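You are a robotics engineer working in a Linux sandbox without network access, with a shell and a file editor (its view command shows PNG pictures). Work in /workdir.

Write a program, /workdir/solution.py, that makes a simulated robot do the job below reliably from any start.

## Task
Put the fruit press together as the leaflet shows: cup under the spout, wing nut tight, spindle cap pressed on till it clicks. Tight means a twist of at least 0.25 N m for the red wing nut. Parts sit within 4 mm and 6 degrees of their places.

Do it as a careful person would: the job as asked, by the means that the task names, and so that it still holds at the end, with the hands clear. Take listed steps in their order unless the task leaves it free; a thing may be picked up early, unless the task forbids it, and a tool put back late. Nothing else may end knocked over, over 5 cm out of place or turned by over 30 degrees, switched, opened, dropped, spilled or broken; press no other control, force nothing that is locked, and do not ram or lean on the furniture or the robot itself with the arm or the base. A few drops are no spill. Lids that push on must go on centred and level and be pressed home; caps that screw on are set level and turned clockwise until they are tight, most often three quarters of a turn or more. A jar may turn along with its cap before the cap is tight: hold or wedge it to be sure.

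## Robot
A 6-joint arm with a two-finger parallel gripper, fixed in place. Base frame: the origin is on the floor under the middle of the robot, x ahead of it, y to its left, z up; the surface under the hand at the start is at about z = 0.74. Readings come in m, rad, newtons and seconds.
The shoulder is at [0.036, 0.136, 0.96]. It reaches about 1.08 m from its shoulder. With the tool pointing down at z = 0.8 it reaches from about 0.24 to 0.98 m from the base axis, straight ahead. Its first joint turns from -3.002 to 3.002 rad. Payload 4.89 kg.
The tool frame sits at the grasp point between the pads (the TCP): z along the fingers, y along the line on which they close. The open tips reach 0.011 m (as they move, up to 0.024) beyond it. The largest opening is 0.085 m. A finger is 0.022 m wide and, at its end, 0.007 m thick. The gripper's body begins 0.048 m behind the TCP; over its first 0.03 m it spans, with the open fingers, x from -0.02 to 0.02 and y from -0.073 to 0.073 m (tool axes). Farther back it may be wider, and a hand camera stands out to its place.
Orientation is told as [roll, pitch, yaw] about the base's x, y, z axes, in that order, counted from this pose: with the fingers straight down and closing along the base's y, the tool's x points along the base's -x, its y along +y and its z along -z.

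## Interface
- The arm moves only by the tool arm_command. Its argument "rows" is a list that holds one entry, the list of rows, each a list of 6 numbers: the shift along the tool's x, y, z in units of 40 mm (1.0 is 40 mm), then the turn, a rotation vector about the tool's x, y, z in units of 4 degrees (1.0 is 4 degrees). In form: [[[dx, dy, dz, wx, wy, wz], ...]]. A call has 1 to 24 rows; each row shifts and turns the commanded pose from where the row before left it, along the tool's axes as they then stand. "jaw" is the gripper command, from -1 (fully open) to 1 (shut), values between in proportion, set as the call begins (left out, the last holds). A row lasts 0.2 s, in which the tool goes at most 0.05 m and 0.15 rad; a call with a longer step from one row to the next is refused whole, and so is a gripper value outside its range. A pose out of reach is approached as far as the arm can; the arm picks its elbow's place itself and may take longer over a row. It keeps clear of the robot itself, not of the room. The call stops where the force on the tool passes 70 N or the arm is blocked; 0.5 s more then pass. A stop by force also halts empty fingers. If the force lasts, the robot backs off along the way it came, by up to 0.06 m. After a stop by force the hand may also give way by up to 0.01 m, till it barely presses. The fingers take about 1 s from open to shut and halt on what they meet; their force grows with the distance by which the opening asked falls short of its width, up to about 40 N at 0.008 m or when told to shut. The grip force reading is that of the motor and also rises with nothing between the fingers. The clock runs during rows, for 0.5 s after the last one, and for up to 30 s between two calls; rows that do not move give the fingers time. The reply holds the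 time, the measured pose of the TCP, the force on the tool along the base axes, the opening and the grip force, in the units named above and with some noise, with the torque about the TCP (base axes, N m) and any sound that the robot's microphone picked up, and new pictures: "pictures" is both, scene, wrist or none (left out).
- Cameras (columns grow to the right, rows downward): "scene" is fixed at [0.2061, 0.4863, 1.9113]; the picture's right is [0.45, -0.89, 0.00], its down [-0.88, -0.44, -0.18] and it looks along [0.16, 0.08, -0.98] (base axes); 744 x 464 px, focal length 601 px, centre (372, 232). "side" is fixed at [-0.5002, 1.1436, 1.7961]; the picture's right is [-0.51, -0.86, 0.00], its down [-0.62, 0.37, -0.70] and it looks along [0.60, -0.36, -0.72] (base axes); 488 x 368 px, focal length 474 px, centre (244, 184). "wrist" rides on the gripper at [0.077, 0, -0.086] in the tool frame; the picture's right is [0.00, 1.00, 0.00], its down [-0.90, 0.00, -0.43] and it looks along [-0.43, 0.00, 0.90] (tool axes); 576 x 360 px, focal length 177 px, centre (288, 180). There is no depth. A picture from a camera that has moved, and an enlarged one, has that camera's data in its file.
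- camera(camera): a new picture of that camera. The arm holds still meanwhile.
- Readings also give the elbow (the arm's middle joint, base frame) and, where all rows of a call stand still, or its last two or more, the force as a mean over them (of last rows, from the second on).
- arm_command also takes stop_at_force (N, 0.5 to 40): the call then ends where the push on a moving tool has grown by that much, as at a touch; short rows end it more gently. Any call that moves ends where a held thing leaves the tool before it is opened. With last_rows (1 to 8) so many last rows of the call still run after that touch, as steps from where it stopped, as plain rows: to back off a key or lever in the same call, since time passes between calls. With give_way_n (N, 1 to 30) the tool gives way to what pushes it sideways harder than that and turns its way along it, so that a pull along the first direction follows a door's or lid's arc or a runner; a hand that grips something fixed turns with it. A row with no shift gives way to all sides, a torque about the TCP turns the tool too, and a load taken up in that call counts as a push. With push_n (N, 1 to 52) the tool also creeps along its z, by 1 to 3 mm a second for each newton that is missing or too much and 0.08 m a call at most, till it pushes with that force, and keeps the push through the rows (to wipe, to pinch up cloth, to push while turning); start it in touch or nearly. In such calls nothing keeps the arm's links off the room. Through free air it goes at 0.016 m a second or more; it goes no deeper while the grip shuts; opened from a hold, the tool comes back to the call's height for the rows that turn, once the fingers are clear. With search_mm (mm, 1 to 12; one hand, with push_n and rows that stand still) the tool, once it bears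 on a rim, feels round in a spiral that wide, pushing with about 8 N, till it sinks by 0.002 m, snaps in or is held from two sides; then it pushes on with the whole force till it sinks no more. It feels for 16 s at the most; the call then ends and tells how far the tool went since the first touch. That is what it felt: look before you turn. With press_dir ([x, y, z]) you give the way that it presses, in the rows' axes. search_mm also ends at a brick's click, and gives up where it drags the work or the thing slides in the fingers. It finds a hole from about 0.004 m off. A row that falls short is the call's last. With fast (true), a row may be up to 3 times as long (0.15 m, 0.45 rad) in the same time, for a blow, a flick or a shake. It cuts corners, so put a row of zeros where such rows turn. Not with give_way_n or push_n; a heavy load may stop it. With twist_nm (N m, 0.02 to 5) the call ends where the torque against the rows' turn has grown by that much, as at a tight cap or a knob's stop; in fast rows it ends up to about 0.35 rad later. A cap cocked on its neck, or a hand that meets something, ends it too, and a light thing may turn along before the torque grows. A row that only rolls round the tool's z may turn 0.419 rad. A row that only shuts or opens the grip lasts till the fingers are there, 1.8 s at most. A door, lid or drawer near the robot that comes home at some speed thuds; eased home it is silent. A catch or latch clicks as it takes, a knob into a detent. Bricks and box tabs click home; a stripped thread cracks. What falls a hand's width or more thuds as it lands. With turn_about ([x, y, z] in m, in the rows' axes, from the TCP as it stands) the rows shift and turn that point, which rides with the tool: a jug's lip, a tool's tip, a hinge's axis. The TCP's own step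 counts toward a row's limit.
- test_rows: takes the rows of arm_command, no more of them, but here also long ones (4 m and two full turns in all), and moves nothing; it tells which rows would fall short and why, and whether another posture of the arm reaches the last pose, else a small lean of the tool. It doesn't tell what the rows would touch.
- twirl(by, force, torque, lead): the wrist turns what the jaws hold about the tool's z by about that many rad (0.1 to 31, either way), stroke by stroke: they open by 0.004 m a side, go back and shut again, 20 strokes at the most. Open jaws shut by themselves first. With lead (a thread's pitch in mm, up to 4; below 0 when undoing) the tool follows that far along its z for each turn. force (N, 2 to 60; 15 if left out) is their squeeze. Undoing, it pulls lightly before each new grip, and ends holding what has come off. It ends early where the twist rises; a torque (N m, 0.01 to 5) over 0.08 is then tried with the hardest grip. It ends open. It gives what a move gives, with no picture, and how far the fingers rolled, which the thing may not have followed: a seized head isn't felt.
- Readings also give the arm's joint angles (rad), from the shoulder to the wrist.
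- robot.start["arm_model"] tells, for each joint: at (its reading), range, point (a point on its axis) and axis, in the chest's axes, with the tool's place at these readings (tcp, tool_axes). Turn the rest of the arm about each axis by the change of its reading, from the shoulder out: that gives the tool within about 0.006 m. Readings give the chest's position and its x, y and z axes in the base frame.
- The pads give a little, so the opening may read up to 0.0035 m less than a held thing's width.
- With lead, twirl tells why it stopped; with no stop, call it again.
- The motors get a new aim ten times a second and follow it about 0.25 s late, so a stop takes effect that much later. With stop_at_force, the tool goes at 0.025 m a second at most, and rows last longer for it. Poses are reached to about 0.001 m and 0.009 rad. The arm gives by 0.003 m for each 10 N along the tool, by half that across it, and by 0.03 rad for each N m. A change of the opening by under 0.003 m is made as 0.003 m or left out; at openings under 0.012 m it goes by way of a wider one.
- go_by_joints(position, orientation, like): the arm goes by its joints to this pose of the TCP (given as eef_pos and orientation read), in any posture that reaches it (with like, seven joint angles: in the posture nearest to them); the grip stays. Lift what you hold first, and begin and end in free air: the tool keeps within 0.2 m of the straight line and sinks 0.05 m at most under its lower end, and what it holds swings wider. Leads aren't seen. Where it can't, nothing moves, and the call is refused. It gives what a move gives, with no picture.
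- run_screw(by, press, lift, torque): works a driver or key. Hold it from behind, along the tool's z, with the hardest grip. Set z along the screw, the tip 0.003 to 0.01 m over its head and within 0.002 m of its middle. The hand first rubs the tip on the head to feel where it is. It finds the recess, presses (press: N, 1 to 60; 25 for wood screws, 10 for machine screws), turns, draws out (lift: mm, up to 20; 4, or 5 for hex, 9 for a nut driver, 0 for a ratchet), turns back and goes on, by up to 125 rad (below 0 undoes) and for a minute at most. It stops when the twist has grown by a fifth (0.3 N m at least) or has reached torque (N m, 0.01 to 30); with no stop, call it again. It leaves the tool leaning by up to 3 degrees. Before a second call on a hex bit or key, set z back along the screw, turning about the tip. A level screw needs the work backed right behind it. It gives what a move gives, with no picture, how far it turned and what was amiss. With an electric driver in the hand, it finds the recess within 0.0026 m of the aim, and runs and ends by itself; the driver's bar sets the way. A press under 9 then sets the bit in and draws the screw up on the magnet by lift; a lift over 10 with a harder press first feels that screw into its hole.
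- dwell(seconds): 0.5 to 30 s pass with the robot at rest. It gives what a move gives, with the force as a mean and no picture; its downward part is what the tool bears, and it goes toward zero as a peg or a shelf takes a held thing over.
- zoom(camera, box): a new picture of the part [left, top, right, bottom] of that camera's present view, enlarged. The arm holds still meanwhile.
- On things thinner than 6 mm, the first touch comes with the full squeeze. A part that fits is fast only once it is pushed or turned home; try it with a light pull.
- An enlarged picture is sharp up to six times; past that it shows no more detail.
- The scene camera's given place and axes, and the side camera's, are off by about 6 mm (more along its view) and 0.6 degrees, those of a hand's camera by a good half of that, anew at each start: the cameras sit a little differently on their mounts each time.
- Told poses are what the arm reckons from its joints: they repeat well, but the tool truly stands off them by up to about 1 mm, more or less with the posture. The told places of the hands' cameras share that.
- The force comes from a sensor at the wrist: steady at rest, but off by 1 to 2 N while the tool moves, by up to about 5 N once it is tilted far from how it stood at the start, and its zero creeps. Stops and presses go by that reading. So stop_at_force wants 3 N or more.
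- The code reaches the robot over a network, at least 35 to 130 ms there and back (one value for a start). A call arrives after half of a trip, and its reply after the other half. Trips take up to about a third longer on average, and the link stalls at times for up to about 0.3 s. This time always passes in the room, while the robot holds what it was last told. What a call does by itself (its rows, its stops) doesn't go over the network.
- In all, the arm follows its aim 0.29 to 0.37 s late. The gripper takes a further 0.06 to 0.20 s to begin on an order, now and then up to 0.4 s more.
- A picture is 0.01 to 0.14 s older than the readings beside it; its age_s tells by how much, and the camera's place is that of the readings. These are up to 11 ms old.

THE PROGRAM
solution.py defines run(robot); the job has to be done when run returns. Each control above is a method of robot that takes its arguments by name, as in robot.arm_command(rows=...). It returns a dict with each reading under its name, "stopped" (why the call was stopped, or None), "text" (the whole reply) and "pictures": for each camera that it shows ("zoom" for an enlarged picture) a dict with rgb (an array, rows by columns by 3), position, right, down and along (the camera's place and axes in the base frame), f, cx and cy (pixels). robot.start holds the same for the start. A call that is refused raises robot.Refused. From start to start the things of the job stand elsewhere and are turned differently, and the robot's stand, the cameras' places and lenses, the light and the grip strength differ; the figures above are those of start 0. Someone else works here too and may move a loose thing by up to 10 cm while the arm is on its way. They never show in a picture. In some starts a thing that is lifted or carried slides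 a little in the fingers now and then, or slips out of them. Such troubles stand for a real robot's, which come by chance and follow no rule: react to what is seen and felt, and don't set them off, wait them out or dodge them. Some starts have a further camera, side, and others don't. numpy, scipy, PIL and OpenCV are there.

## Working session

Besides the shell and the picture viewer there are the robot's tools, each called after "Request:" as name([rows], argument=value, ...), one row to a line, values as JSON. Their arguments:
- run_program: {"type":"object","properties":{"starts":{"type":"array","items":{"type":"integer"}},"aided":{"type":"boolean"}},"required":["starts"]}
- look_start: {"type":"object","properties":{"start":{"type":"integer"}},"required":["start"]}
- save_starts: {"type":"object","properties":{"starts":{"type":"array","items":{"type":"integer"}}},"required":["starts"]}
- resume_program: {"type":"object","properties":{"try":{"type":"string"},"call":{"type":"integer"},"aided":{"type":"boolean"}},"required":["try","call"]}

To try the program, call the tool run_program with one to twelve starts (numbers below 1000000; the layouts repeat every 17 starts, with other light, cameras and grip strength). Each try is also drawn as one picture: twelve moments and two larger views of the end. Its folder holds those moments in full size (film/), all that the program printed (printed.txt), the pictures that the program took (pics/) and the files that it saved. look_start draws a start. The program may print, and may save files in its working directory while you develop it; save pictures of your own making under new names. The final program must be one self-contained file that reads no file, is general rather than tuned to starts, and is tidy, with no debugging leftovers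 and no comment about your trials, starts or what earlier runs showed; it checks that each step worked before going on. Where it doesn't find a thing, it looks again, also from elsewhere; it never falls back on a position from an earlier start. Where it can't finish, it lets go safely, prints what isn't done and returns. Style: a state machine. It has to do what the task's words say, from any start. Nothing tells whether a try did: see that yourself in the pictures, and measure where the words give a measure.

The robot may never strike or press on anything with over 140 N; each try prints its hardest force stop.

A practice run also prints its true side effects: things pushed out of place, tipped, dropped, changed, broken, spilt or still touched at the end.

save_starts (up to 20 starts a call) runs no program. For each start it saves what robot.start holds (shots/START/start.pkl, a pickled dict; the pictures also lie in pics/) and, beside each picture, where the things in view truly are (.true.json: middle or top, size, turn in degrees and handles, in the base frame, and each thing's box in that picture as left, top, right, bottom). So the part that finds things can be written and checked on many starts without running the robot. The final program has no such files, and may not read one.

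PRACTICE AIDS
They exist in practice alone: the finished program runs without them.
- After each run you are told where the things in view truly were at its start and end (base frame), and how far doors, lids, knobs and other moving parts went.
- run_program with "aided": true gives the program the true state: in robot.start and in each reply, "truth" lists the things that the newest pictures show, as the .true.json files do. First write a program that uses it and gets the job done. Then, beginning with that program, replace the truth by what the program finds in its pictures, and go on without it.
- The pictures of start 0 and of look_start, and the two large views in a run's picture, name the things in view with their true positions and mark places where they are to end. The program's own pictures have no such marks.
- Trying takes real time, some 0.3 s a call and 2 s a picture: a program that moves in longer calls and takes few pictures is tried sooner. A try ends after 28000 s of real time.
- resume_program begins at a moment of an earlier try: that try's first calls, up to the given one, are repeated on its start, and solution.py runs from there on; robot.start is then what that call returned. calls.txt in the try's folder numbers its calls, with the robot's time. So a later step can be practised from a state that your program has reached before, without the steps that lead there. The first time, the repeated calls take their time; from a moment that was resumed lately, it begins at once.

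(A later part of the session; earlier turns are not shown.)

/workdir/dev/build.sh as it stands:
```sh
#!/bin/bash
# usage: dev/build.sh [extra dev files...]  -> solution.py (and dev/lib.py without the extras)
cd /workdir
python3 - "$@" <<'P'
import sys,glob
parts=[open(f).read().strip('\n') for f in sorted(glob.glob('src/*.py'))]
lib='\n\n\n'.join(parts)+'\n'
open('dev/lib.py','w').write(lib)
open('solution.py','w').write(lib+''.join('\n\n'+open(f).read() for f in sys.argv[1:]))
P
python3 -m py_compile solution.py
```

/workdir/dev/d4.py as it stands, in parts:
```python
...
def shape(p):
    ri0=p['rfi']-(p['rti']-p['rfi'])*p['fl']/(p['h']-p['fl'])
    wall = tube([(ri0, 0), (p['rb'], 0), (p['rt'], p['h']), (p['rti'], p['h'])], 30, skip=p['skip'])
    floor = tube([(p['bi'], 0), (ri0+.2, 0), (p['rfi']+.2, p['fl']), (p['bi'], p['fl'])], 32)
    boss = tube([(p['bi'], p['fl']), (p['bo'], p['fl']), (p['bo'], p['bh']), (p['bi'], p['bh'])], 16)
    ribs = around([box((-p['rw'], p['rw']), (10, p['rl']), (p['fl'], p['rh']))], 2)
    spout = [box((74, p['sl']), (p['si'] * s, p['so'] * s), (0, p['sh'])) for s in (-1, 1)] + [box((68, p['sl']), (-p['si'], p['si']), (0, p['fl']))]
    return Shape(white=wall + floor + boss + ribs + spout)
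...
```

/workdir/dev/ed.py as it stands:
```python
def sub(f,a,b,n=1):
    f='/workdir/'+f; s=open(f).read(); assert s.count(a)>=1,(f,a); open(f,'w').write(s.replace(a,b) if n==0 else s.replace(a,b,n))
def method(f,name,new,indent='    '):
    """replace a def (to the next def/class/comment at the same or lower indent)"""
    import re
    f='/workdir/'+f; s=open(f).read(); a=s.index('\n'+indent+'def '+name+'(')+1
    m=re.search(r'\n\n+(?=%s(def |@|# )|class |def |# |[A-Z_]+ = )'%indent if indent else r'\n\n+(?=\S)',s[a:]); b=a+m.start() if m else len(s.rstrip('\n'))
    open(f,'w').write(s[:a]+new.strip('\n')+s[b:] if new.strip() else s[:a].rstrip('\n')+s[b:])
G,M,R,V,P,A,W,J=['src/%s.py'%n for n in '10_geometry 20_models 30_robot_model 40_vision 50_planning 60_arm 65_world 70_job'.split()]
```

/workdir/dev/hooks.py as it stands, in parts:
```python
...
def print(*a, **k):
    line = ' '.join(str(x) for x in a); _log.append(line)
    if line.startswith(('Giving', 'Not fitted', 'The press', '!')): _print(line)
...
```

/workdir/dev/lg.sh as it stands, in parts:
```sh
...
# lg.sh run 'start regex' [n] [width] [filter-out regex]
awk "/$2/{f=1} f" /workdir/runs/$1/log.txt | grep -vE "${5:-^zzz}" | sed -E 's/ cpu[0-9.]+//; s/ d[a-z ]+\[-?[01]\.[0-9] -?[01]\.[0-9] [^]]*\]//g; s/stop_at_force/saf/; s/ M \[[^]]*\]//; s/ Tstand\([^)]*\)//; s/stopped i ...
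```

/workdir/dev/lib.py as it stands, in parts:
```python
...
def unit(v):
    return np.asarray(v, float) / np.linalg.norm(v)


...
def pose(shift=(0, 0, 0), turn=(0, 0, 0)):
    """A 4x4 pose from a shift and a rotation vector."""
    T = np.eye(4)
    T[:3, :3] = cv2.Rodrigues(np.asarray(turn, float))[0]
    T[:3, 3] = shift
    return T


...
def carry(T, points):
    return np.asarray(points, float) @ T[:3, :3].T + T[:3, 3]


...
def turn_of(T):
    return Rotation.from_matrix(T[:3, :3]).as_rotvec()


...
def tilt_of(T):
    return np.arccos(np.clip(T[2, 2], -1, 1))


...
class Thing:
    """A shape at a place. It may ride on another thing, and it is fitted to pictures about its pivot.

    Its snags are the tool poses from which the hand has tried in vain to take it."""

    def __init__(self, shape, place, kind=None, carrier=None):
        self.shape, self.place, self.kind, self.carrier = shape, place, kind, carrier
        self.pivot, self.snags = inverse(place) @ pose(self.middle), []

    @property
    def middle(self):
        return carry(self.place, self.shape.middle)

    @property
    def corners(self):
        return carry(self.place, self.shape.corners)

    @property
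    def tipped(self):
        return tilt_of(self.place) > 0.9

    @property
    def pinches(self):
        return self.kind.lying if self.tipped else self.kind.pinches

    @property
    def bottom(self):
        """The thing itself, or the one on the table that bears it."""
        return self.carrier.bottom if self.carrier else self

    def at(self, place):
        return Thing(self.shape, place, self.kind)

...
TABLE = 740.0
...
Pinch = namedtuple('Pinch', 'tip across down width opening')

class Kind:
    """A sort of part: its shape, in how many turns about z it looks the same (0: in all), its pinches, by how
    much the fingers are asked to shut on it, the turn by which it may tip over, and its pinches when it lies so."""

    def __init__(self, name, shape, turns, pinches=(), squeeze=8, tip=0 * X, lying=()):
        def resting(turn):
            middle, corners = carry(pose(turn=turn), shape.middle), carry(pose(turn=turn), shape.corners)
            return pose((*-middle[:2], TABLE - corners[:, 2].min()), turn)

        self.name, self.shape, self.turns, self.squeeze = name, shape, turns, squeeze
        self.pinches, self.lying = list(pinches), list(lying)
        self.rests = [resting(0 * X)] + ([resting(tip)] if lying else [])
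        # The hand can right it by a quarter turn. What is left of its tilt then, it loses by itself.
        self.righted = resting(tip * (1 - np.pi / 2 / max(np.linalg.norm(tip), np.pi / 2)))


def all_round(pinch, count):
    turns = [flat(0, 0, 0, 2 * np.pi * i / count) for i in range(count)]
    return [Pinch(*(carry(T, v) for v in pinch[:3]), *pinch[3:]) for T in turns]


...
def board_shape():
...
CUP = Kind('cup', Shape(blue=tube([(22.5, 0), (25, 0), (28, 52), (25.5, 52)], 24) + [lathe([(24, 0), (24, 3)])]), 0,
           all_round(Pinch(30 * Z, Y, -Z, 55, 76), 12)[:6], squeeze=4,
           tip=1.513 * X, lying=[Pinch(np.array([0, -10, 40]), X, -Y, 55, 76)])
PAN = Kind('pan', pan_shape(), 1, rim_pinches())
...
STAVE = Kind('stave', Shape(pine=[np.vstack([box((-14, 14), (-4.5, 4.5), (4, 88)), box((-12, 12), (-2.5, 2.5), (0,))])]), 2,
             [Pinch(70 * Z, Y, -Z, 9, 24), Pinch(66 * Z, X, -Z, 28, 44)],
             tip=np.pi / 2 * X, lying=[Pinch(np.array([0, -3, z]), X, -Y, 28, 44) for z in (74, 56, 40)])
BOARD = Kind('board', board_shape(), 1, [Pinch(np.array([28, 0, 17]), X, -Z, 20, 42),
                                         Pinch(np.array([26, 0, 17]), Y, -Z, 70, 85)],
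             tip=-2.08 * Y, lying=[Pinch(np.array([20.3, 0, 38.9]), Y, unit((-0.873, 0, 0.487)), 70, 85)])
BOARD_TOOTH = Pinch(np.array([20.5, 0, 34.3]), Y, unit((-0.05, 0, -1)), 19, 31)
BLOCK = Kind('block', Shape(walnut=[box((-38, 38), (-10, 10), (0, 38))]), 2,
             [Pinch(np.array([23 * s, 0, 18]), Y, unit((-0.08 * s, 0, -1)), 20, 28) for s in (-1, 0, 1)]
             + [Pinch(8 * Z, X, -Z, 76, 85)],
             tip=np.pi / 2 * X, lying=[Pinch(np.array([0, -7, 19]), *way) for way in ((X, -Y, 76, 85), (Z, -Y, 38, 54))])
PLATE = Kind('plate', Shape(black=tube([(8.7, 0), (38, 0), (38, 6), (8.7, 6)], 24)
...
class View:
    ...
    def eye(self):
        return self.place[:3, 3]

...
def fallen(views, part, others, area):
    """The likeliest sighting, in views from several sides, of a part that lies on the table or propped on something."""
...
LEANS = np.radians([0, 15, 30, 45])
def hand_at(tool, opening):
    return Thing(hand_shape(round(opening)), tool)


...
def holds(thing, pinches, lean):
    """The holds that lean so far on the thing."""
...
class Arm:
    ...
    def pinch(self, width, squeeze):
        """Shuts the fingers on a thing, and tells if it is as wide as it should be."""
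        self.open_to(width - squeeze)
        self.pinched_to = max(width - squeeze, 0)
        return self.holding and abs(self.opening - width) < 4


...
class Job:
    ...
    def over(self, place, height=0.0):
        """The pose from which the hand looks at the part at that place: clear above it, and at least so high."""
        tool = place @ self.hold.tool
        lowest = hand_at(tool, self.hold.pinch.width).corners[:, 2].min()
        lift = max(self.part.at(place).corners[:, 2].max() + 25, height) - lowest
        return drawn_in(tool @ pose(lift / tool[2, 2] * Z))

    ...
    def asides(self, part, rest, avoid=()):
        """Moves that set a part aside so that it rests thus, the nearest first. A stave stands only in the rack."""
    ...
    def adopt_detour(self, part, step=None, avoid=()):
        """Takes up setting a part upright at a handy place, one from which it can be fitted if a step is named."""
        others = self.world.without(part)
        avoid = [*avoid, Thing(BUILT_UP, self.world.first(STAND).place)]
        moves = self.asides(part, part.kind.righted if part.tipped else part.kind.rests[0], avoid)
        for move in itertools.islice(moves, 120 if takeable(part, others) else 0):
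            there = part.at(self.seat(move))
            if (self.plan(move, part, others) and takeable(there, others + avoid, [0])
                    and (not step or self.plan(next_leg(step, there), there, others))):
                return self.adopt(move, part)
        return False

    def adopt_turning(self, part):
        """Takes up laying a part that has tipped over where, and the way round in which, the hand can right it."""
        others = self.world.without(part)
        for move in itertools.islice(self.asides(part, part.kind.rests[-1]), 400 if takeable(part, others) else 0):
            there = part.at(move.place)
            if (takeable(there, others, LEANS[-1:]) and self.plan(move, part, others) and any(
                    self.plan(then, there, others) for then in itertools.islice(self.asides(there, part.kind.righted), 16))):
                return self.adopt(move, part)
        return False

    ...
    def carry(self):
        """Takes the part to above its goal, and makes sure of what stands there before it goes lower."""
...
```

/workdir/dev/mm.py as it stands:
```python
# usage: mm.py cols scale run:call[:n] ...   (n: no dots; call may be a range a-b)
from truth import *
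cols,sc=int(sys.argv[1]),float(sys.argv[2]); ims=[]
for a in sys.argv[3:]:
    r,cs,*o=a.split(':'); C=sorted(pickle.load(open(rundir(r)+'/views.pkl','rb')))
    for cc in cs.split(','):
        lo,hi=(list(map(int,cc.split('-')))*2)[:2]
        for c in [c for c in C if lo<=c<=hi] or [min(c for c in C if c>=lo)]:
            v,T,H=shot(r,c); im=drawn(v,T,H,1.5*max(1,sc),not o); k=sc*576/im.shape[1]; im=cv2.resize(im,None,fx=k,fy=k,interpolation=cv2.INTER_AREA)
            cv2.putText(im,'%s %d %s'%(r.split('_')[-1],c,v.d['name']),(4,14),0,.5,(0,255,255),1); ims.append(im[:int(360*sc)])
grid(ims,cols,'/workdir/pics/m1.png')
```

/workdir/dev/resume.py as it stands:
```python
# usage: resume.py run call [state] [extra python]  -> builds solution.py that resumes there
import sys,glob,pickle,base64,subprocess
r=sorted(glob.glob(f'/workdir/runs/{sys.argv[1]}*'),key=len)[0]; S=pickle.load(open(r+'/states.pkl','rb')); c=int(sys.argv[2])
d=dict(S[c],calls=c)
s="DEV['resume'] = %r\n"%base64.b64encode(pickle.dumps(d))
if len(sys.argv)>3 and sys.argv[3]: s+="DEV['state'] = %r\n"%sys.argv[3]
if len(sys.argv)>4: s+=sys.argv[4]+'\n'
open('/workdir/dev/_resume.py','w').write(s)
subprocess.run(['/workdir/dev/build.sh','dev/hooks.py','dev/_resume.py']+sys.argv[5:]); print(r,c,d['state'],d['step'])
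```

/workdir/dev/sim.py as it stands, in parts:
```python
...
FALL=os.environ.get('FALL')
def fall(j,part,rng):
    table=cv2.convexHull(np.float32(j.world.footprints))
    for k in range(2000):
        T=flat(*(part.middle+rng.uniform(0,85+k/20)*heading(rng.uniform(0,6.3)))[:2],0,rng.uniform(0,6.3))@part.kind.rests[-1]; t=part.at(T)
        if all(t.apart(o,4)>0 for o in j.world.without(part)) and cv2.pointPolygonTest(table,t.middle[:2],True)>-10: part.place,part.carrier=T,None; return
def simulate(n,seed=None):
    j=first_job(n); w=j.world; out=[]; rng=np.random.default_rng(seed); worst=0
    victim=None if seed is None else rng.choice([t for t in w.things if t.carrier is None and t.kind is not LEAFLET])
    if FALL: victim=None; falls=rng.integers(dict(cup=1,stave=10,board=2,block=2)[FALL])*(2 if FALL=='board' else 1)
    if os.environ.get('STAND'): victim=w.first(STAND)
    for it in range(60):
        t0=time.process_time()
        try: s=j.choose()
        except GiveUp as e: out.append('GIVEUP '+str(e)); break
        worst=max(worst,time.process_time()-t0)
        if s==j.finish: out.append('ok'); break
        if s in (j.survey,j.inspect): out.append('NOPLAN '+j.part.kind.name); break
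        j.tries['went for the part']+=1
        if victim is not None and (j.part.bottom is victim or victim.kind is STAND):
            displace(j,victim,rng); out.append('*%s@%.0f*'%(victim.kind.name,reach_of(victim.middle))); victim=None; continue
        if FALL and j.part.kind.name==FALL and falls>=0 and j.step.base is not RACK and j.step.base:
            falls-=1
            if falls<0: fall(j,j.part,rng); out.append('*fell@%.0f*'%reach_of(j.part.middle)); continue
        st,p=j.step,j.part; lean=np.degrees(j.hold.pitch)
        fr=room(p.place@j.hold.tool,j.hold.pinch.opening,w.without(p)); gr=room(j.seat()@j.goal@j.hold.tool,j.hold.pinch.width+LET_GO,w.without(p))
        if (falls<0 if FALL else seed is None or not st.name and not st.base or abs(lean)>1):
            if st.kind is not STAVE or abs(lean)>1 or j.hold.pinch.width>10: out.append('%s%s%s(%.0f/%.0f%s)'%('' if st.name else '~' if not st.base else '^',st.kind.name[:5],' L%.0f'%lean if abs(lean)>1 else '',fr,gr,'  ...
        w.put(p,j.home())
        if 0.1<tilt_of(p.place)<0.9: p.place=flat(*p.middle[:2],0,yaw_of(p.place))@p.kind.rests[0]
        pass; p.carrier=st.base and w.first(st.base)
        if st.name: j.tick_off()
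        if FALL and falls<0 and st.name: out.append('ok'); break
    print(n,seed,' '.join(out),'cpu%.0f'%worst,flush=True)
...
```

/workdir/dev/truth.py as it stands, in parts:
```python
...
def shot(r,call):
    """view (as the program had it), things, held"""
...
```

View /workdir/pics/m1.png

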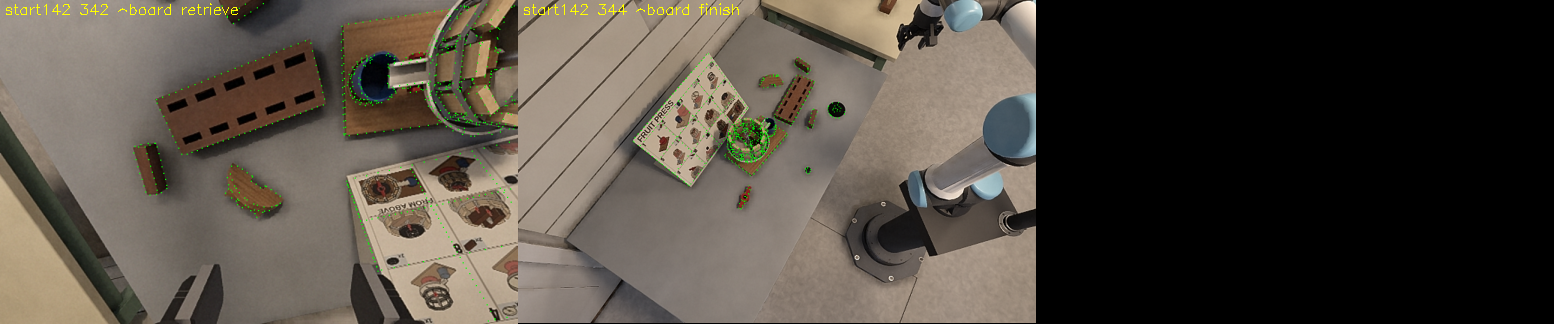

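```bash
cd /workdir && grep -H -A7 "left the tool" runs/019*/log.txt runs/02[0-8]*/log.txt | grep  "left the\|RETRIEVE" | cut -c1-290 | sed 's/stopped in row//; s/the held thing left the tool; the commanded pose is now the measured one STOP//; s/runs.//; s/.log.txt//' | head -50; cd dev; python3 mm.py 1 2 028_start142:342:n
```

```text
019_start102:   #106 t228.1 z168.5 F [-0.5, -0.5, -0.3] M [0.09, -0.07, -0.03] w0.0/26N  6: 
019_start104:   #455 t902.0 z67.1 F [1.0, -0.6, 0.0] M [0.09, 0.14, -0.02] w13.2/0N  5: 
019_start104-block 2 RETRIEVE #456-458 cpu0.6 block:0.80,0.80,0.79,0.78 Tstand(-0.5 -1.5 -0.2 1 t0) Tcage(-0.1 0.4 -0.2 0 t0)
019_start104:   #468 t927.6 z282.8 F [0.8, -1.0, 0.4] M [0.15, 0.09, -0.02] w13.2/0N heard: thud  12: 
019_start104-block 2 RETRIEVE #469-471 cpu1.1 block:0.68,0.66,0.49,0.32 Tstand(-0.5 -1.5 -0.2 1 t0) Tcage(-0.1 0.4 -0.2 0 t0)
019_start108:   #25 t69.8 z221.1 F [0.4, 0.9, -0.3] M [-0.13, 0.06, -0.01] w50.9/0N  4: 
019_start108-cup RETRIEVE #26-28 cpu3.8 cup:0.52,0.36,0.36,0.36 Tstand(1.2 -0.6 -0.0 0 t0)
024_start111:   #296 t591.6 z277.3 F [0.6, -0.2, -0.1] M [0.02, 0.08, 0.0] w62.1/0N heard: thud  7: 
024_start111-^board RETRIEVE #297-299 cpu3.3 board:0.57,0.35,0.29,0.21 Tstand(-1.3 1.4 -0.2 1 t0) Tcage(-0.5 0.8 -0.1 -0 t0) Tpan(-2.1 0.4 -0.2 -0 t0)
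024_start111:   #491 t954.7 z188.3 F [0.2, 0.6, -0.2] M [-0.1, 0.04, -0.03] w24.0/0N  4: 
024_start111-wing nut RETRIEVE #492-494 cpu1.0 wing nut:0.63,0.27,0.25,0.25 Tstand(-1.1 1.0 -0.2 1 t0) Tcage(-1.4 0.4 -0.1 -0 t0)
024_start113:   #373 t703.2 z66.3 F [0.6, -0.1, 0.6] M [-0.02, 0.13, 0.0] w12.9/0N  5: 
024_start113-block 2 RETRIEVE #374-376 cpu1.3 block:0.75,0.74,0.74,0.72 Tstand(2.8 -0.3 0.4 -0 t0) Tcage(0.9 -0.9 0.3 0 t0)
024_start114:   #345 t672.7 z215.3 F [-0.8, -1.1, 1.3] M [0.16, -0.12, -0.01] w12.0/1N  9: 
024_start116:   #432 t840.8 z282.6 F [0.6, -0.9, 0.4] M [0.14, 0.06, -0.02] w12.9/0N heard: thud  10: 
024_start116-block 2 RETRIEVE #433-440 cpu2.7 block:0.57,0.56,0.53,0.53 Tstand(-0.3 1.3 0.3 0 t0) Tcage(0.0 0.8 0.3 -1 t0)
026_start124:   #381 t751.3 z264.4 F [0.8, -0.4, 0.5] M [0.06, 0.1, 0.0] w0.0/0N  16: 
026_start124-board 2 RETRIEVE #383-390 cpu32.2 board:0.39,0.39,0.38,0.36 Tstand(0.9 -1.2 -0.2 0 t0) Tpan(1.0 -0.3 -0.2 -1 t0) Tboard(-0.8 -2.4 0.8 -0 t18)
028_start137:   #47 t118.9 z218.3 F [0.1, 0.4, 0.9] M [-0.06, 0.02, -0.03] w0.0/24N  5: 
028_start137-pan RETRIEVE #48-50 cpu1.3 pan:0.47,0.40,0.40,0.39 Tstand(-0.1 -0.2 -0.1 0 t0) Tpan(-1.0 0.5 0.0 1 t0)
028_start138:   #294 t581.2 z260.7 F [0.2, -0.2, 0.2] M [0.02, 0.02, 0.01] w12.9/0N heard: thud  8: 
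028_start138-^board RETRIEVE #295-302 cpu9.7 board:0.29,0.28,0.27,0.27 Tstand(-0.4 -0.4 -0.2 -0 t0) Tcage(0.5 0.0 -0.2 1 t0) Tpan(-0.9 0.8 -0.2 -1 t0)
028_start140:   #300 t617.4 z277.6 F [-0.4, 0.6, -0.4] M [-0.1, -0.04, -0.05] w13.2/0N heard: thud  6: 
028_start140-^board RETRIEVE #301-303 cpu3.7 board:0.56,0.33,0.29,0.22 Tstand(-0.6 -1.6 0.5 -1 t0) Tcage(-1.1 -0.1 0.5 -0 t0) Tpan(-3.5 -2.1 0.5 -0 t0) Tboard(-2.6 0.4 0.0 0 t0)
028_start142:   #339 t675.7 z252.2 F [0.8, -0.2, -0.1] M [0.03, 0.1, 0.02] w61.6/0N heard: thud  8: 
028_start142-^board RETRIEVE #340-342 cpu3.0 board:0.66,0.40,0.26,0.25 Tstand(-0.3 -1.9 -0.0 0 t0) Tcage(-0.7 -0.5 0.0 0 t0) Tpan(-0.0 -1.0 0.0 -1 t0)
```

View /workdir/pics/m1.png

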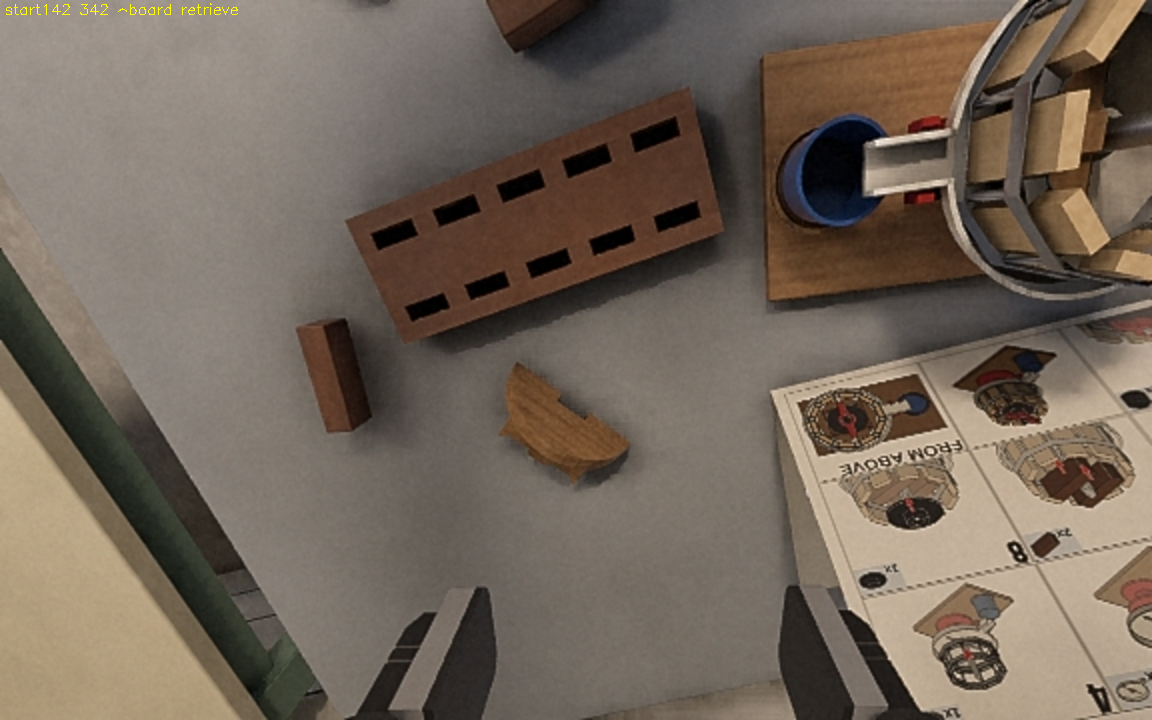

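```bash
cd /workdir/dev && cat > _e.py <<'E'
from ed import *
sub(G,'''    @property
    def pinches(self):
        return self.kind.lying if self.tipped else self.kind.pinches
''','''    @property
    def pinches(self):
        """Those of its kind's pinches that come from above as it lies."""
        return [pinch for pinch in self.kind.pinches if self.place[2, :3] @ pinch.down < -0.65]

    @property
    def rest(self):
        """The way of lying on the table that is most like its present one."""
        return max(self.kind.rests, key=lambda rest: rest[2, :3] @ self.place[2, :3])

    @property
    def righted(self):
        """The thing set on the table after a quarter turn toward upright. What is left of its tilt, it loses by itself."""
        return self.kind.resting(turn_of(self.rest) * (1 - np.pi / 2 / max(tilt_of(self.rest), np.pi / 2)))
''')
s=open('/workdir/'+M).read()
a=s.index('class Kind:'); b=s.index('def all_round')
s=s[:a]+'''class Kind:
    """A sort of part: its shape, in how many turns about z it looks the same (0: in all), its pinches, by how
    much the fingers are asked to shut on it, and the turns by which it may tip over."""

    def __init__(self, name, shape, turns, pinches=(), squeeze=8, tips=()):
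        self.name, self.shape, self.turns, self.pinches, self.squeeze = name, shape, turns, list(pinches), squeeze
        self.rests = [self.resting(turn) for turn in (0 * X, *tips)]

    def resting(self, turn):
        """Its place when it is turned so and set on the table, with its middle over the origin."""
        middle, corners = carry(pose(turn=turn), self.shape.middle), carry(pose(turn=turn), self.shape.corners)
        return pose((*-middle[:2], TABLE - corners[:, 2].min()), turn)


'''+s[b:]
open('/workdir/'+M,'w').write(s)
sub(M,'''           all_round(Pinch(30 * Z, Y, -Z, 55, 76), 12)[:6], squeeze=4,
           tip=1.513 * X, lying=[Pinch(np.array([0, -10, 40]), X, -Y, 55, 76)])''','''           all_round(Pinch(30 * Z, Y, -Z, 55, 76), 12)[:6] + [Pinch(np.array([0, -10, 40]), X, -Y, 55, 76)],
           squeeze=4, tips=[1.513 * X])''')
sub(M,'''             [Pinch(70 * Z, Y, -Z, 9, 24), Pinch(66 * Z, X, -Z, 28, 44)],
             tip=np.pi / 2 * X, lying=[Pinch(np.array([0, -3, z]), X, -Y, 28, 44) for z in (74, 56, 40)])''','''             [Pinch(70 * Z, Y, -Z, 9, 24), Pinch(66 * Z, X, -Z, 28, 44)]
             + [Pinch(np.array([0, -3, z]), X, -Y, 28, 44) for z in (74, 56, 40)], tips=[np.pi / 2 * X])''')
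sub(M,'''BOARD = Kind('board', board_shape(), 1, [Pinch(np.array([28, 0, 17]), X, -Z, 20, 42),
                                         Pinch(np.array([26, 0, 17]), Y, -Z, 70, 85)],
             tip=-2.08 * Y, lying=[Pinch(np.array([20.3, 0, 38.9]), Y, unit((-0.873, 0, 0.487)), 70, 85)])''','''BOARD = Kind('board', board_shape(), 1,
             [Pinch(np.array([28, 0, 17]), X, -Z, 20, 42), Pinch(np.array([26, 0, 17]), Y, -Z, 70, 85),
              Pinch(np.array([20.3, 0, 38.9]), Y, unit((-0.873, 0, 0.487)), 70, 85),
              Pinch(np.array([37.5, 0, 36]), Y, unit((0.873, 0, 0.487)), 70, 85)], tips=[-2.08 * Y, 2.07 * Y])''')
sub(M,'''             + [Pinch(8 * Z, X, -Z, 76, 85)],
             tip=np.pi / 2 * X, lying=[Pinch(np.array([0, -7, 19]), *way) for way in ((X, -Y, 76, 85), (Z, -Y, 38, 54))])''','''             + [Pinch(8 * Z, X, -Z, 76, 85), Pinch(np.array([0, -7, 19]), X, -Y, 76, 85),
                Pinch(np.array([0, -7, 19]), Z, -Y, 38, 54)], tips=[np.pi / 2 * X])''')
sub(J,"self.asides(part, part.kind.righted if part.tipped else part.kind.rests[0], avoid)","self.asides(part, part.righted, avoid)")
sub(J,"self.asides(part, part.kind.rests[-1])","self.asides(part, part.rest)")
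sub(J,"self.asides(there, part.kind.righted)","self.asides(there, part.righted)")
E
python3 _e.py && cd .. && dev/build.sh dev/hooks.py && cd dev && cat > _t.py <<'E'
from truth import *
for k in (BOARD,BLOCK,CUP,STAVE):
    for r in k.rests:
        t=Thing(k.shape,r,k); print(k.name,np.degrees(tilt_of(t.rest)),np.degrees(tilt_of(t.righted)),len(t.pinches),np.sort(t.corners[:,2]-TABLE)[:6])
        for lean in LEANS: print('   ',[ '%.0f:%.1f'%(np.degrees(h.pitch),hand_at(t.place@h.tool,h.pinch.opening).corners[:,2].min()-TABLE) for h in holds(t,t.pinches,lean)][:8])
import time
V=[shot('029_start138',c) for c in (297,299,302)]
v,T,H=V[0]; part=Thing(BOARD.shape,np.eye(4),BOARD)
t0=time.time(); m,s=fallen([V[0][0],V[1][0]],part,T,(np.array([590,430,740.]),170)); print(m,s.middle,np.degrees(tilt_of(s.place)),time.time()-t0)
E
python3 _t.py
```

```text
board 0.0 0.0 2 [0. 0. 0. 0. 0. 0.]
    ['-0:18.9', '-0:18.9', '-0:22.3', '-0:22.3']
    ['-15:18.9', '-15:18.9', '15:18.9', '15:18.9', '-15:22.1', '-15:22.1', '15:22.1', '15:22.1']
    ['-30:18.7', '-30:18.7', '30:18.7', '30:18.7', '-30:21.6', '-30:21.6', '30:21.6', '30:21.6']
    ['-45:18.4', '-45:18.4', '45:18.4', '45:18.4', '-45:20.8', '-45:20.8', '45:20.8', '45:20.8']
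board 119.17522138721124 29.175221387211234 1 [0. 0. 0. 0. 0. 0.]
    ['-0:8.8', '-0:8.8']
    ['-15:8.6', '-15:8.6']
    ['-30:8.1', '-30:8.1']
    ['-45:7.3', '-45:7.3']
board 118.6022635920804 28.602263592080398 1 [0. 0. 0. 0. 0. 0.]
    []
    ['15:8.5', '15:8.5']
    ['30:8.0', '30:8.0']
    ['45:7.1', '45:7.1']
block 0.0 0.0 4 [ 0.  0.  0.  0. 38. 38.]
    ['-0:17.8', '-0:17.8', '-0:18.4', '-0:18.4', '-0:17.8', '-0:17.8', '-0:11.4', '-0:11.4']
    ['-15:18.0', '-15:18.0', '15:18.9', '15:18.9', '-15:18.4', '-15:18.4', '15:18.4', '15:18.4']
    ['-30:18.2', '-30:18.2', '30:18.6', '30:18.6', '-30:18.4', '-30:18.4', '30:18.4', '30:18.4']
    ['-45:18.1', '-45:18.1', '45:18.3', '45:18.3', '-45:18.3', '-45:18.3', '45:18.3', '45:18.3']
block 90.0 0.0 2 [ 0.  0.  0.  0. 20. 20.]
    ['-0:6.4', '-0:6.4', '-0:5.5', '-0:5.5']
    ['-15:6.3', '-15:6.3', '15:6.3', '15:6.3', '-15:5.5', '-15:5.5', '15:5.5', '15:5.5']
    ['-30:5.9', '-30:5.9', '30:5.9', '30:5.9', '-30:5.2', '-30:5.2', '30:5.2', '30:5.2']
    ['-45:5.4', '-45:5.4', '45:5.4', '45:5.4', '-45:4.8', '-45:4.8', '45:4.8', '45:4.8']
cup 0.0 0.0 6 [0. 0. 0. 0. 0. 0.]
    ['-0:35.7', '-0:35.7', '-0:35.7', '-0:35.7', '-0:35.7', '-0:35.7', '-0:35.7', '-0:35.7']
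    ['-15:35.5', '-15:35.5', '15:35.5', '15:35.5', '-15:35.5', '-15:35.5', '15:35.5', '15:35.5']
    ['-30:34.9', '-30:34.9', '30:34.9', '30:34.9', '-30:34.9', '-30:34.9', '30:34.9', '30:34.9']
    ['-45:34.0', '-45:34.0', '45:34.0', '45:34.0', '-45:34.0', '-45:34.0', '45:34.0', '45:34.0']
cup 86.68851440329355 0.0 1 [0.   0.   0.01 0.01 0.86 0.86]
    ['-0:22.6', '-0:22.6']
    ['-15:22.5', '-15:22.5', '15:23.3', '15:23.3']
    ['-30:22.0', '-30:22.0', '30:22.6', '30:22.6']
    ['-45:21.1', '-45:21.1', '45:21.6', '45:21.6']
stave 0.0 0.0 2 [0. 0. 0. 0. 4. 4.]
    ['-0:70.3', '-0:70.3', '-0:67.8', '-0:67.8']
    ['-15:70.3', '-15:70.3', '15:70.3', '15:70.3', '-15:67.7', '-15:67.7', '15:67.7', '15:67.7']
    ['-30:70.3', '-30:70.3', '30:70.3', '30:70.3', '-30:67.5', '-30:67.5', '30:67.5', '30:67.5']
    ['-45:70.2', '-45:70.2', '45:70.2', '45:70.2', '-45:67.2', '-45:67.2', '45:67.2', '45:67.2']
stave 90.0 0.0 3 [0. 0. 0. 0. 2. 2.]
    ['-0:3.3', '-0:3.3', '-0:3.3', '-0:3.3', '-0:3.3', '-0:3.3']
    ['-15:3.2', '-15:3.2', '15:3.2', '15:3.2', '-15:3.2', '-15:3.2', '15:3.2', '15:3.2']
    ['-30:3.0', '-30:3.0', '30:3.0', '30:3.0', '-30:3.0', '-30:3.0', '30:3.0', '30:3.0']
    ['-45:2.7', '-45:2.7', '45:2.7', '45:2.7', '-45:2.7', '-45:2.7', '45:2.7', '45:2.7']
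0.7554019381079851 [551.98 476.73 759.  ] 118.60231373692781 7.2430360317230225
```

```bash
cd /workdir && python3 - <<'E'
s=open('dev/sim.py').read()
s=s.replace("@part.kind.rests[-1]; t=part.at(T)","@rest; t=part.at(T)").replace("    for k in range(2000):\n","    rest=part.kind.rests[rng.integers(1,len(part.kind.rests))]; j.victim=part\n    for k in range(2000):\n")
s=s.replace("if FALL and falls<0 and st.name:","if FALL and falls<0 and st.name and p is j.victim:")
s=s.replace("if (falls<0 if FALL else","if (falls<0 and p is j.victim if FALL else")
open('dev/sim.py','w').write(s)
E
python3 dev/resume.py 028_start138 294 "" "DEV['stop']=lambda j,n: n=='tick_off' and sum(k.startswith('board') for k in j.fitted)==2" && (cd dev; (FALL=board python3 sim.py 'range(17)' '[1,2]' > /tmp/sim_board.txt 2>&1 &) ); cat /tmp/sim_stave.txt | tail -3
```

```text
/workdir/runs/028_start138 294 recover 
14 1401 *fell@941* ok cpu0
15 1501 *fell@764* ok cpu0
16 1601 *fell@807* ok cpu0
```

Request:
resume_program(try="028_start138", call=294, aided=true)

```text
start 138: the program ran to its end; ended at 723 s after 80 calls; force stops 0; side effects: none; picture: runs/030_start138/film.png
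truly, at the start (base frame, m): press stand middle [0.422, 0.617, 0.845], turned 45.0 degrees; blue juice cup middle [0.344, 0.511, 0.766], turned 158.0 degrees; white juice pan middle [0.332, 0.842, 0.751], turned 140.0 degrees; hoop cage middle [0.046, 0.807, 0.773], turned -77.0 degrees; stave middle [0.619, 0.531, 0.792], turned -51.0 degrees; stave middle [0.648, 0.496, 0.792], turned -51.0 degrees; stave middle [0.676, 0.462, 0.792], turned -51.0 degrees; stave middle [0.705, 0.427, 0.792], turned -51.0 degrees; stave middle [0.733, 0.392, 0.792], turned -51.0 degrees; stave middle [0.657, 0.562, 0.792], turned -51.0 degrees; stave middle [0.685, 0.527, 0.792], turned -51.0 degrees; stave middle [0.714, 0.492, 0.792], turned -51.0 degrees; stave middle [0.742, 0.457, 0.792], turned -51.0 degrees; stave middle [0.77, 0.422, 0.792], turned -51.0 degrees; half-round pressing board middle [0.602, 0.41, 0.761], turned -49.0 degrees; pressing block middle [0.582, 0.277, 0.759], turned 37.0 degrees
truly, at the end (base frame, m): press stand middle [0.422, 0.617, 0.845], turned 45.0 degrees; blue juice cup middle [0.48, 0.559, 0.782], turned 52.0 degrees; white juice pan middle [0.406, 0.633, 0.831], turned 45.0 degrees; hoop cage middle [0.393, 0.647, 0.857], turned -63.0 degrees; stave middle [0.384, 0.708, 0.868], turned 8.0 degrees; stave middle [0.422, 0.702, 0.868], turned -28.0 degrees; stave middle [0.449, 0.675, 0.868], turned 116.0 degrees; stave middle [0.454, 0.637, 0.868], turned 81.0 degrees; stave middle [0.35, 0.692, 0.868], turned 44.0 degrees; stave middle [0.338, 0.62, 0.868], turned 116.0 degrees; stave middle [0.437, 0.603, 0.868], turned 44.0 degrees; stave middle [0.332, 0.657, 0.868], turned 81.0 degrees; stave middle [0.402, 0.586, 0.868],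 turned 8.0 degrees; stave middle [0.364, 0.592, 0.868], turned -28.0 degrees; half-round pressing board middle [0.412, 0.626, 0.845], turned -136.0 degrees; pressing block middle [0.582, 0.277, 0.759], turned 37.0 degrees
fitted 15 rss 139
```

```bash
cd /workdir && cut -c1-230 runs/030_start138/log.txt | head -70; cat /tmp/sim_board.txt
```

```text
^board RECOVER #294-295 cpu0.0
^board RECOVER #295-295 cpu0.0
   centre 0.74 [-0.1 -0.1 0.0 | 0.0 -0.0 0.0]
^board CARRY #295-298 cpu0.5 cage:0.48 dstand[-0.1 -0.1 0.0 | 0.0 -0.0 0.0] dcage[-1.3 -0.3 0.0 | -0.2 0.4 -0.5] Tstand(-0.6 -0.4 -0.2 -0 t0) Tcage(-0.8 -0.1 -0.2 0 t0) Tpan(-1.1 0.8 -0.2 -1 t0) Tboard(-0.8 0.2 1.9 -1 t1)
^board ALIGN #298-300 cpu0.8 slide[0.2 0.4 -0.0 | 0.1 -0.0 -0.0] Tstand(-0.6 -0.4 -0.2 -0 t0) Tcage(-0.8 -0.1 -0.2 0 t0) Tpan(-1.1 0.8 -0.2 -1 t0) Tboard(-1.2 0.9 0.9 0 t0)
   #301 t593.8 stop_at_force=5.00 z214.0 F [0.1, -0.2, 0.7] M [0.03, -0.02, 0.01] w20.0/35N stopped in row 14: touch STOP
   short 0.7 [0.0 0.0 0.0 | 0.0 0.0 0.0]
^board INSERT #300-301 cpu0.0
   #302 t595.0 jaw=0.02 z214.0 F [0.2, 0.1, 0.5] M [-0.02, 0.02, 0.01] w42.1/0N 
^board RELEASE #301-303 cpu0.0
^board CHECK #303-304 cpu1.1 board:0.71,0.71,0.13,0.11 dboard[0.4 0.8 -0.0 | -0.0 0.0 -0.4] Tstand(-0.6 -0.4 -0.2 -0 t0) Tcage(-0.8 -0.1 -0.2 0 t0) Tpan(-1.1 0.8 -0.2 -1 t0) Tboard(-0.4 0.2 -0.1 -0 t0)
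board 1 CHOOSE #304-304 cpu0.2 pitch -0 tip [20.5  0.  34.3] roll -1.5/0.1
   #305 t599.7 jaw=0.27 z262.7 F [-0.3, -0.1, -0.1] M [0.02, -0.04, 0.0] w31.3/0N 
board 1 APPROACH #304-306 cpu0.1
board 1 AIM #306-307 cpu0.2 board:0.71 dboard[-0.1 -0.5 0.1 | -0.0 0.1 -0.1] Tstand(-0.6 -0.4 -0.2 -0 t0) Tcage(-0.8 -0.1 -0.2 0 t0) Tpan(-1.1 0.8 -0.2 -1 t0) Tboard(-0.8 -0.1 -0.1 -0 t0)
   #309 t606.8 stop_at_force=4.00 z231.8 F [-0.2, 0.1, 3.1] M [-0.04, -0.06, 0.03] w31.3/0N 
   #310 t608.3 jaw=0.72 z232.6 F [-0.2, -0.1, 5.3] M [-0.04, 0.0, 0.01] w18.9/34N 
board 1 GRASP #307-311 cpu0.0
board 1 ALIGN #311-315 cpu3.9 slide[0.6 0.1 1.4 | -0.1 -0.2 -0.5] Tstand(-0.6 -0.4 -0.2 -0 t0) Tcage(-0.8 -0.1 -0.2 0 t0) Tpan(-1.1 0.8 -0.2 -1 t0) Tboard(-0.4 0.5 0.8 0 t0)
   #316 t621.5 stop_at_force=5.00 z202.9 F [-0.3, -0.4, 0.1] M [0.06, -0.03, 0.01] w18.9/34N 
   #317 t622.7 stop_at_force=5.00 z199.1 F [-0.1, -0.2, 0.0] M [0.02, -0.02, 0.02] w18.9/34N 
   short 51.1 [0.0 0.0 0.0 | 0.0 0.0 0.0]
   #319 t624.4 stop_at_force=5.00 z199.8 F [-0.1, 0.2, -0.3] M [-0.03, 0.0, 0.01] w18.9/34N 
   #320 t625.9 stop_at_force=5.00 z200.3 F [-0.2, 0.8, 0.6] M [0.06, -0.04, -0.03] w18.9/34N 
   #321 t627.1 stop_at_force=5.00 z199.9 F [-0.3, 0.7, 0.4] M [0.03, 0.05, -0.02] w18.9/35N 
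board 1 SHOVE #315-322 cpu0.1 Tstand(-0.6 -0.4 -0.2 -0 t0) Tcage(-0.8 1.9 -0.2 0 t0) Tpan(-1.1 0.8 -0.2 -1 t0) Tboard(-0.4 0.4 -0.2 0 t0)
   #323 t633.5 stop_at_force=5.00 z162.1 F [0.2, 0.0, -0.2] M [0.0, 0.04, 0.02] w18.9/34N 
   #325 t636.1 stop_at_force=5.00 z150.4 F [0.1, -0.7, 0.8] M [0.09, -0.02, 0.01] w18.9/34N stopped in row 10: touch STOP
   short 2.4 [0.0 0.0 0.0 | 0.0 0.0 0.0]
   #327 t640.0 stop_at_force=5.00 z144.8 F [0.1, -1.0, 0.7] M [0.13, 0.02, 0.02] w18.9/35N stopped in row 9: touch STOP
   short -3.2 [0.9 0.0 0.0 | 0.0 0.0 0.0]
board 1 INSERT #322-327 cpu0.1 Tstand(-0.6 -0.4 -0.2 -0 t0) Tcage(-0.8 1.9 -0.2 0 t0) Tpan(-1.1 0.8 -0.2 -1 t0) Tboard(0.3 -0.6 0.5 0 t0)
   #328 t641.7 jaw=0.46 z144.8 F [0.3, -0.3, 0.8] M [0.05, 0.05, 0.02] w22.8/0N 
board 1 RELEASE #327-329 cpu0.1
   check 0.42 [0.6 -0.8 0.0 | -0.0 0.0 -0.4]
board 1 CHECK #329-330 cpu1.6 board:0.44,0.43,0.42,0.37 dboard[0.6 -0.8 0.0 | -0.0 0.0 -0.4] Tstand(-0.6 -0.4 -0.2 -0 t0) Tcage(-0.8 1.9 -0.2 0 t0) Tpan(-1.1 0.8 -0.2 -1 t0) Tboard(-0.8 -0.2 -0.2 -0 t0)
^board CHOOSE #330-330 cpu0.1 pitch -0 tip [28  0 17] roll 1.0/-1.5
   #331 t646.4 jaw=0.02 z175.4 F [-0.1, -0.2, 0.4] M [0.02, -0.01, 0.0] w42.1/0N 
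^board APPROACH #330-334 cpu1.0 board:0.67 rack:0.85,0.85,0.42,0.17 plate:0.06,0.00 block:0.69,0.62 dboard[0.9 -0.1 0.0 | -0.0 0.0 -0.0] dblock[-2.0 -3.8 -0.0 | -0.0 -0.0 0.3] dblock[-0.1 1.1 -0.0 | 0.0 -0.0 -0.1] Tstand(-0.6 -0.4
   #336 t657.9 stop_at_force=6.00 z90.6 F [0.0, -0.2, 0.3] M [0.04, 0.01, 0.01] w42.1/0N 
^board AIM #334-337 cpu0.1 board:0.70 dboard[0.2 -0.0 0.0 | -0.0 -0.0 0.1] Tstand(-0.6 -0.4 -0.2 -0 t0) Tcage(-0.8 1.9 -0.2 0 t0) Tpan(-1.1 0.8 -0.2 -1 t0)
   #339 t661.7 stop_at_force=4.00 z41.0 F [-0.2, -0.6, 0.6] M [0.09, -0.04, 0.02] w42.1/0N 
   #340 t663.7 jaw=0.70 z41.1 F [0.0, -0.3, 0.6] M [0.06, 0.03, 0.02] w20.0/35N 
^board GRASP #337-341 cpu0.0
   centre 0.76 [-0.0 0.0 0.0 | 0.0 -0.0 0.0]
^board CARRY #341-344 cpu0.4 cage:0.42 dstand[-0.0 0.0 0.0 | 0.0 -0.0 0.0] dcage[-0.1 -0.8 0.0 | -0.2 0.0 0.1] Tstand(-0.6 -0.3 -0.2 -0 t0) Tcage(-1.1 1.1 -0.2 0 t0) Tpan(-1.1 0.8 -0.2 -1 t0)
^board ALIGN #344-346 cpu0.8 slide[0.3 0.1 -1.3 | 0.1 0.0 0.3] Tstand(-0.6 -0.3 -0.2 -0 t0) Tcage(-1.1 1.1 -0.2 0 t0) Tpan(-1.1 0.8 -0.2 -1 t0)
   #347 t677.3 stop_at_force=5.00 z213.1 F [0.5, -0.5, 1.3] M [0.09, 0.06, 0.01] w20.0/35N stopped in row 13: touch STOP
   short 1.5 [0.0 0.0 0.0 | 0.0 0.0 0.0]
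^board INSERT #346-347 cpu0.0
   #348 t678.6 jaw=0.02 z213.1 F [0.4, -0.4, 1.2] M [0.06, 0.05, 0.01] w42.1/0N 
^board RELEASE #347-349 cpu0.0
^board CHECK #349-350 cpu1.0 board:0.73,0.73,0.20,0.20 dboard[0.0 -1.1 0.0 | 0.0 -0.0 -0.1] Tstand(-0.6 -0.3 -0.2 -0 t0) Tcage(-1.1 1.1 -0.2 0 t0) Tpan(-1.1 0.8 -0.2 -1 t0)
board 2 CHOOSE #350-350 cpu0.1 pitch -0 tip [20.5  0.  34.3] roll -1.4/0.2
   #351 t682.9 jaw=0.27 z263.0 F [0.1, 0.1, -0.2] M [-0.01, 0.02, -0.01] w31.3/0N 
board 2 APPROACH #350-352 cpu0.1
board 2 AIM #352-353 cpu0.2 board:0.82 dboard[0.1 0.7 -0.1 | -0.1 -0.2 -0.0] Tstand(-0.6 -0.3 -0.2 -0 t0) Tcage(-1.1 1.1 -0.2 0 t0) Tpan(-1.1 0.8 -0.2 -1 t0)
   #355 t690.0 stop_at_force=4.00 z231.8 F [0.5, -0.2, 4.0] M [0.01, 0.14, 0.02] w31.3/0N 
   #356 t692.2 jaw=0.72 z233.0 F [1.4, 1.1, 6.1] M [0.13, -0.03, -0.02] w18.9/34N 
board 2 GRASP #353-357 cpu0.0
board 2 ALIGN #357-361 cpu3.6 slide[-0.8 0.2 1.6 | -0.1 0.1 0.3] Tstand(-0.6 -0.3 -0.2 -0 t0) Tcage(-1.1 0.1 -0.2 -1 t0) Tpan(-1.1 0.8 -0.2 -1 t0)
   #362 t705.1 stop_at_force=5.00 z203.2 F [0.6, -0.2, -0.2] M [0.02, 0.08, 0.01] w18.9/35N 
   #363 t706.4 stop_at_force=5.00 z199.2 F [0.1, -0.4, 0.2] M [0.06, 0.02, 0.02] w18.9/34N 
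   short 51.2 [0.0 0.0 0.0 | 0.0 0.0 0.0]
   #365 t707.9 stop_at_force=5.00 z200.0 F [0.4, -0.2, -0.5] M [0.04, 0.06, 0.02] w18.9/35N 
   #366 t709.4 stop_at_force=5.00 z200.2 F [0.1, 0.1, -0.3] M [-0.02, 0.01, 0.0] w18.9/34N 
   #367 t710.6 stop_at_force=5.00 z199.9 F [0.5, -0.6, -0.2] M [0.03, 0.05, 0.02] w18.9/34N 
board 2 SHOVE #361-368 cpu0.1 Tstand(-0.6 -0.3 -0.2 -0 t0) Tcage(-1.1 0.1 -0.2 -1 t0) Tpan(-1.1 0.8 -0.2 -1 t0)
   #369 t717.1 stop_at_force=5.00 z162.5 F [0.3, -0.4, -0.2] M [0.07, 0.04, 0.02] w18.9/34N 
   #371 t720.5 stop_at_force=5.00 z144.8 F [0.2, -0.2, 1.0] M [0.02, 0.05, 0.02] w18.9/34N stopped in row 14: touch STOP
0 1 *fell@596* ~board L30(8/25 w70) ^board(19/17) board(25/1) ok cpu0
0 2 *fell@653* ~board L-30(8/8 w70) ^board(19/17) board(25/1) ok cpu0
1 101 *fell@595* ~board L30(4/7 w70) ^board(19/17) board(25/1) ok cpu1
1 102 *fell@592* ~board L30(8/13 w70) ^board(22/18 w70) board(25/1) ok cpu2
2 201 *fell@760* ~board L-30(8/8 w70) ^board(22/18 w70) board(25/1) ok cpu2
2 202 *fell@680* ~board L-45(7/21 w70) ^board(22/18 w70) board(25/1) ok cpu2
3 301 *fell@752* ~board(9/5 w70) ~board L-30(8/12 w70) ^board(19/17) board(25/1) ok cpu9
3 302 *fell@696* ~board L45(7/15 w70) ^board(22/18 w70) board(25/1) ok cpu0
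4 401 *fell@767* ~board L-45(7/25 w70) ^board(22/18 w70) board(25/1) ok cpu1
4 402 *fell@676* ~board(9/5 w70) ~board L-30(8/2 w70) ^board(22/18 w70) board(25/1) ok cpu15
5 501 *fell@837* ~board L-45(7/25 w70) ^board(22/18 w70) board(25/1) ok cpu0
5 502 *fell@721* ~board L-45(7/22 w70) ^board(22/18 w70) board(25/1) ok cpu0
6 601 *fell@839* ~board L30(8/25 w70) ^board(19/17) board(25/1) ok cpu1
6 602 *fell@541* ~board L30(8/3 w70) ^board(22/18 w70) board(25/1) ok cpu0
7 701 *fell@965* NOPLAN board cpu0
7 702 *fell@665* ~board L30(8/7 w70) ^board(22/18 w70) board(25/1) ok cpu0
8 801 *fell@678* ~board L-30(8/21 w70) ^board(22/18 w70) board(25/1) ok cpu0
8 802 *fell@709* ~board L30(8/7 w70) ^board(22/18 w70) board(25/1) ok cpu0
9 901 *fell@857* ~board L30(8/25 w70) ^board(19/17) board(25/1) ok cpu0
9 902 *fell@547* ~board L30(8/21 w70) ^board(19/17) board(25/1) ok cpu0
10 1001 *fell@767* ~board L30(8/5 w70) ^board(22/18 w70) board(25/1) ok cpu1
10 1002 *fell@687* ~board L15(8/5 w70) ~board L30(8/13 w70) ^board(19/17) board(25/1) ok cpu12
11 1101 *fell@650* ~board L30(8/25 w70) ^board(19/17) board(25/1) ok cpu0
11 1102 *fell@671* ~board L30(8/25 w70) ^board(19/17) board(25/1) ok cpu0
12 1201 *fell@582* ~board L-30(8/8 w70) ^board(22/18 w70) board(25/1) ok cpu0
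12 1202 *fell@595* ~board L30(8/3 w70) ^board(22/18 w70) board(25/1) ok cpu0
13 1301 *fell@678* ~board L-30(8/7 w70) ^board(22/18 w70) board(25/1) ok cpu0
13 1302 *fell@960* ~board L45(7/25 w70) ^board(22/18 w70) board(25/1) ok cpu0
14 1401 *fell@1036* NOPLAN board cpu0
14 1402 *fell@724* ~board L-30(8/25 w70) ^board(22/18 w70) board(25/1) ok cpu0
15 1501 *fell@688* ~board L-45(7/25 w70) ^board(22/18 w70) board(25/1) ok cpu0
15 1502 *fell@714* ~board L45(7/18 w70) ^board(22/18 w70) board(25/1) ok cpu0
16 1601 *fell@680* ~board L-30(8/8 w70) ^board(22/18 w70) board(25/1) ok cpu0
16 1602 *fell@690* ~board L30(8/20 w70) ^board(22/18 w70) board(25/1) ok cpu0
```

Request:
resume_program(try="028_start138", call=295, aided=true)

```text
start 138: the program ran to its end; ended at 720 s after 78 calls; force stops 0; side effects: none; picture: runs/031_start138/film.png
truly, at the start (base frame, m): press stand middle [0.422, 0.617, 0.845], turned 45.0 degrees; blue juice cup middle [0.344, 0.511, 0.766], turned 158.0 degrees; white juice pan middle [0.332, 0.842, 0.751], turned 140.0 degrees; hoop cage middle [0.046, 0.807, 0.773], turned -77.0 degrees; stave middle [0.619, 0.531, 0.792], turned -51.0 degrees; stave middle [0.648, 0.496, 0.792], turned -51.0 degrees; stave middle [0.676, 0.462, 0.792], turned -51.0 degrees; stave middle [0.705, 0.427, 0.792], turned -51.0 degrees; stave middle [0.733, 0.392, 0.792], turned -51.0 degrees; stave middle [0.657, 0.562, 0.792], turned -51.0 degrees; stave middle [0.685, 0.527, 0.792], turned -51.0 degrees; stave middle [0.714, 0.492, 0.792], turned -51.0 degrees; stave middle [0.742, 0.457, 0.792], turned -51.0 degrees; stave middle [0.77, 0.422, 0.792], turned -51.0 degrees; half-round pressing board middle [0.602,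 0.41, 0.761], turned -49.0 degrees; pressing block middle [0.582, 0.277, 0.759], turned 37.0 degrees
truly, at the end (base frame, m): press stand middle [0.422, 0.617, 0.845], turned 45.0 degrees; blue juice cup middle [0.48, 0.559, 0.782], turned 52.0 degrees; white juice pan middle [0.406, 0.633, 0.831], turned 45.0 degrees; hoop cage middle [0.393, 0.647, 0.857], turned -64.0 degrees; stave middle [0.384, 0.708, 0.868], turned 8.0 degrees; stave middle [0.422, 0.702, 0.868], turned -28.0 degrees; stave middle [0.449, 0.675, 0.868], turned 116.0 degrees; stave middle [0.454, 0.636, 0.868], turned 80.0 degrees; stave middle [0.35, 0.692, 0.868], turned 44.0 degrees; stave middle [0.338, 0.62, 0.868], turned 116.0 degrees; stave middle [0.436, 0.603, 0.868], turned 44.0 degrees; stave middle [0.332, 0.657, 0.868], turned 80.0 degrees; stave middle [0.402, 0.586, 0.868], turned 8.0 degrees; stave middle [0.364, 0.592, 0.868], turned -28.0 degrees; half-round pressing board middle [0.412, 0.626, 0.845], turned -136.0 degrees; pressing block middle [0.582, 0.277, 0.759], turned 37.0 degrees
fitted 15 rss 141
```

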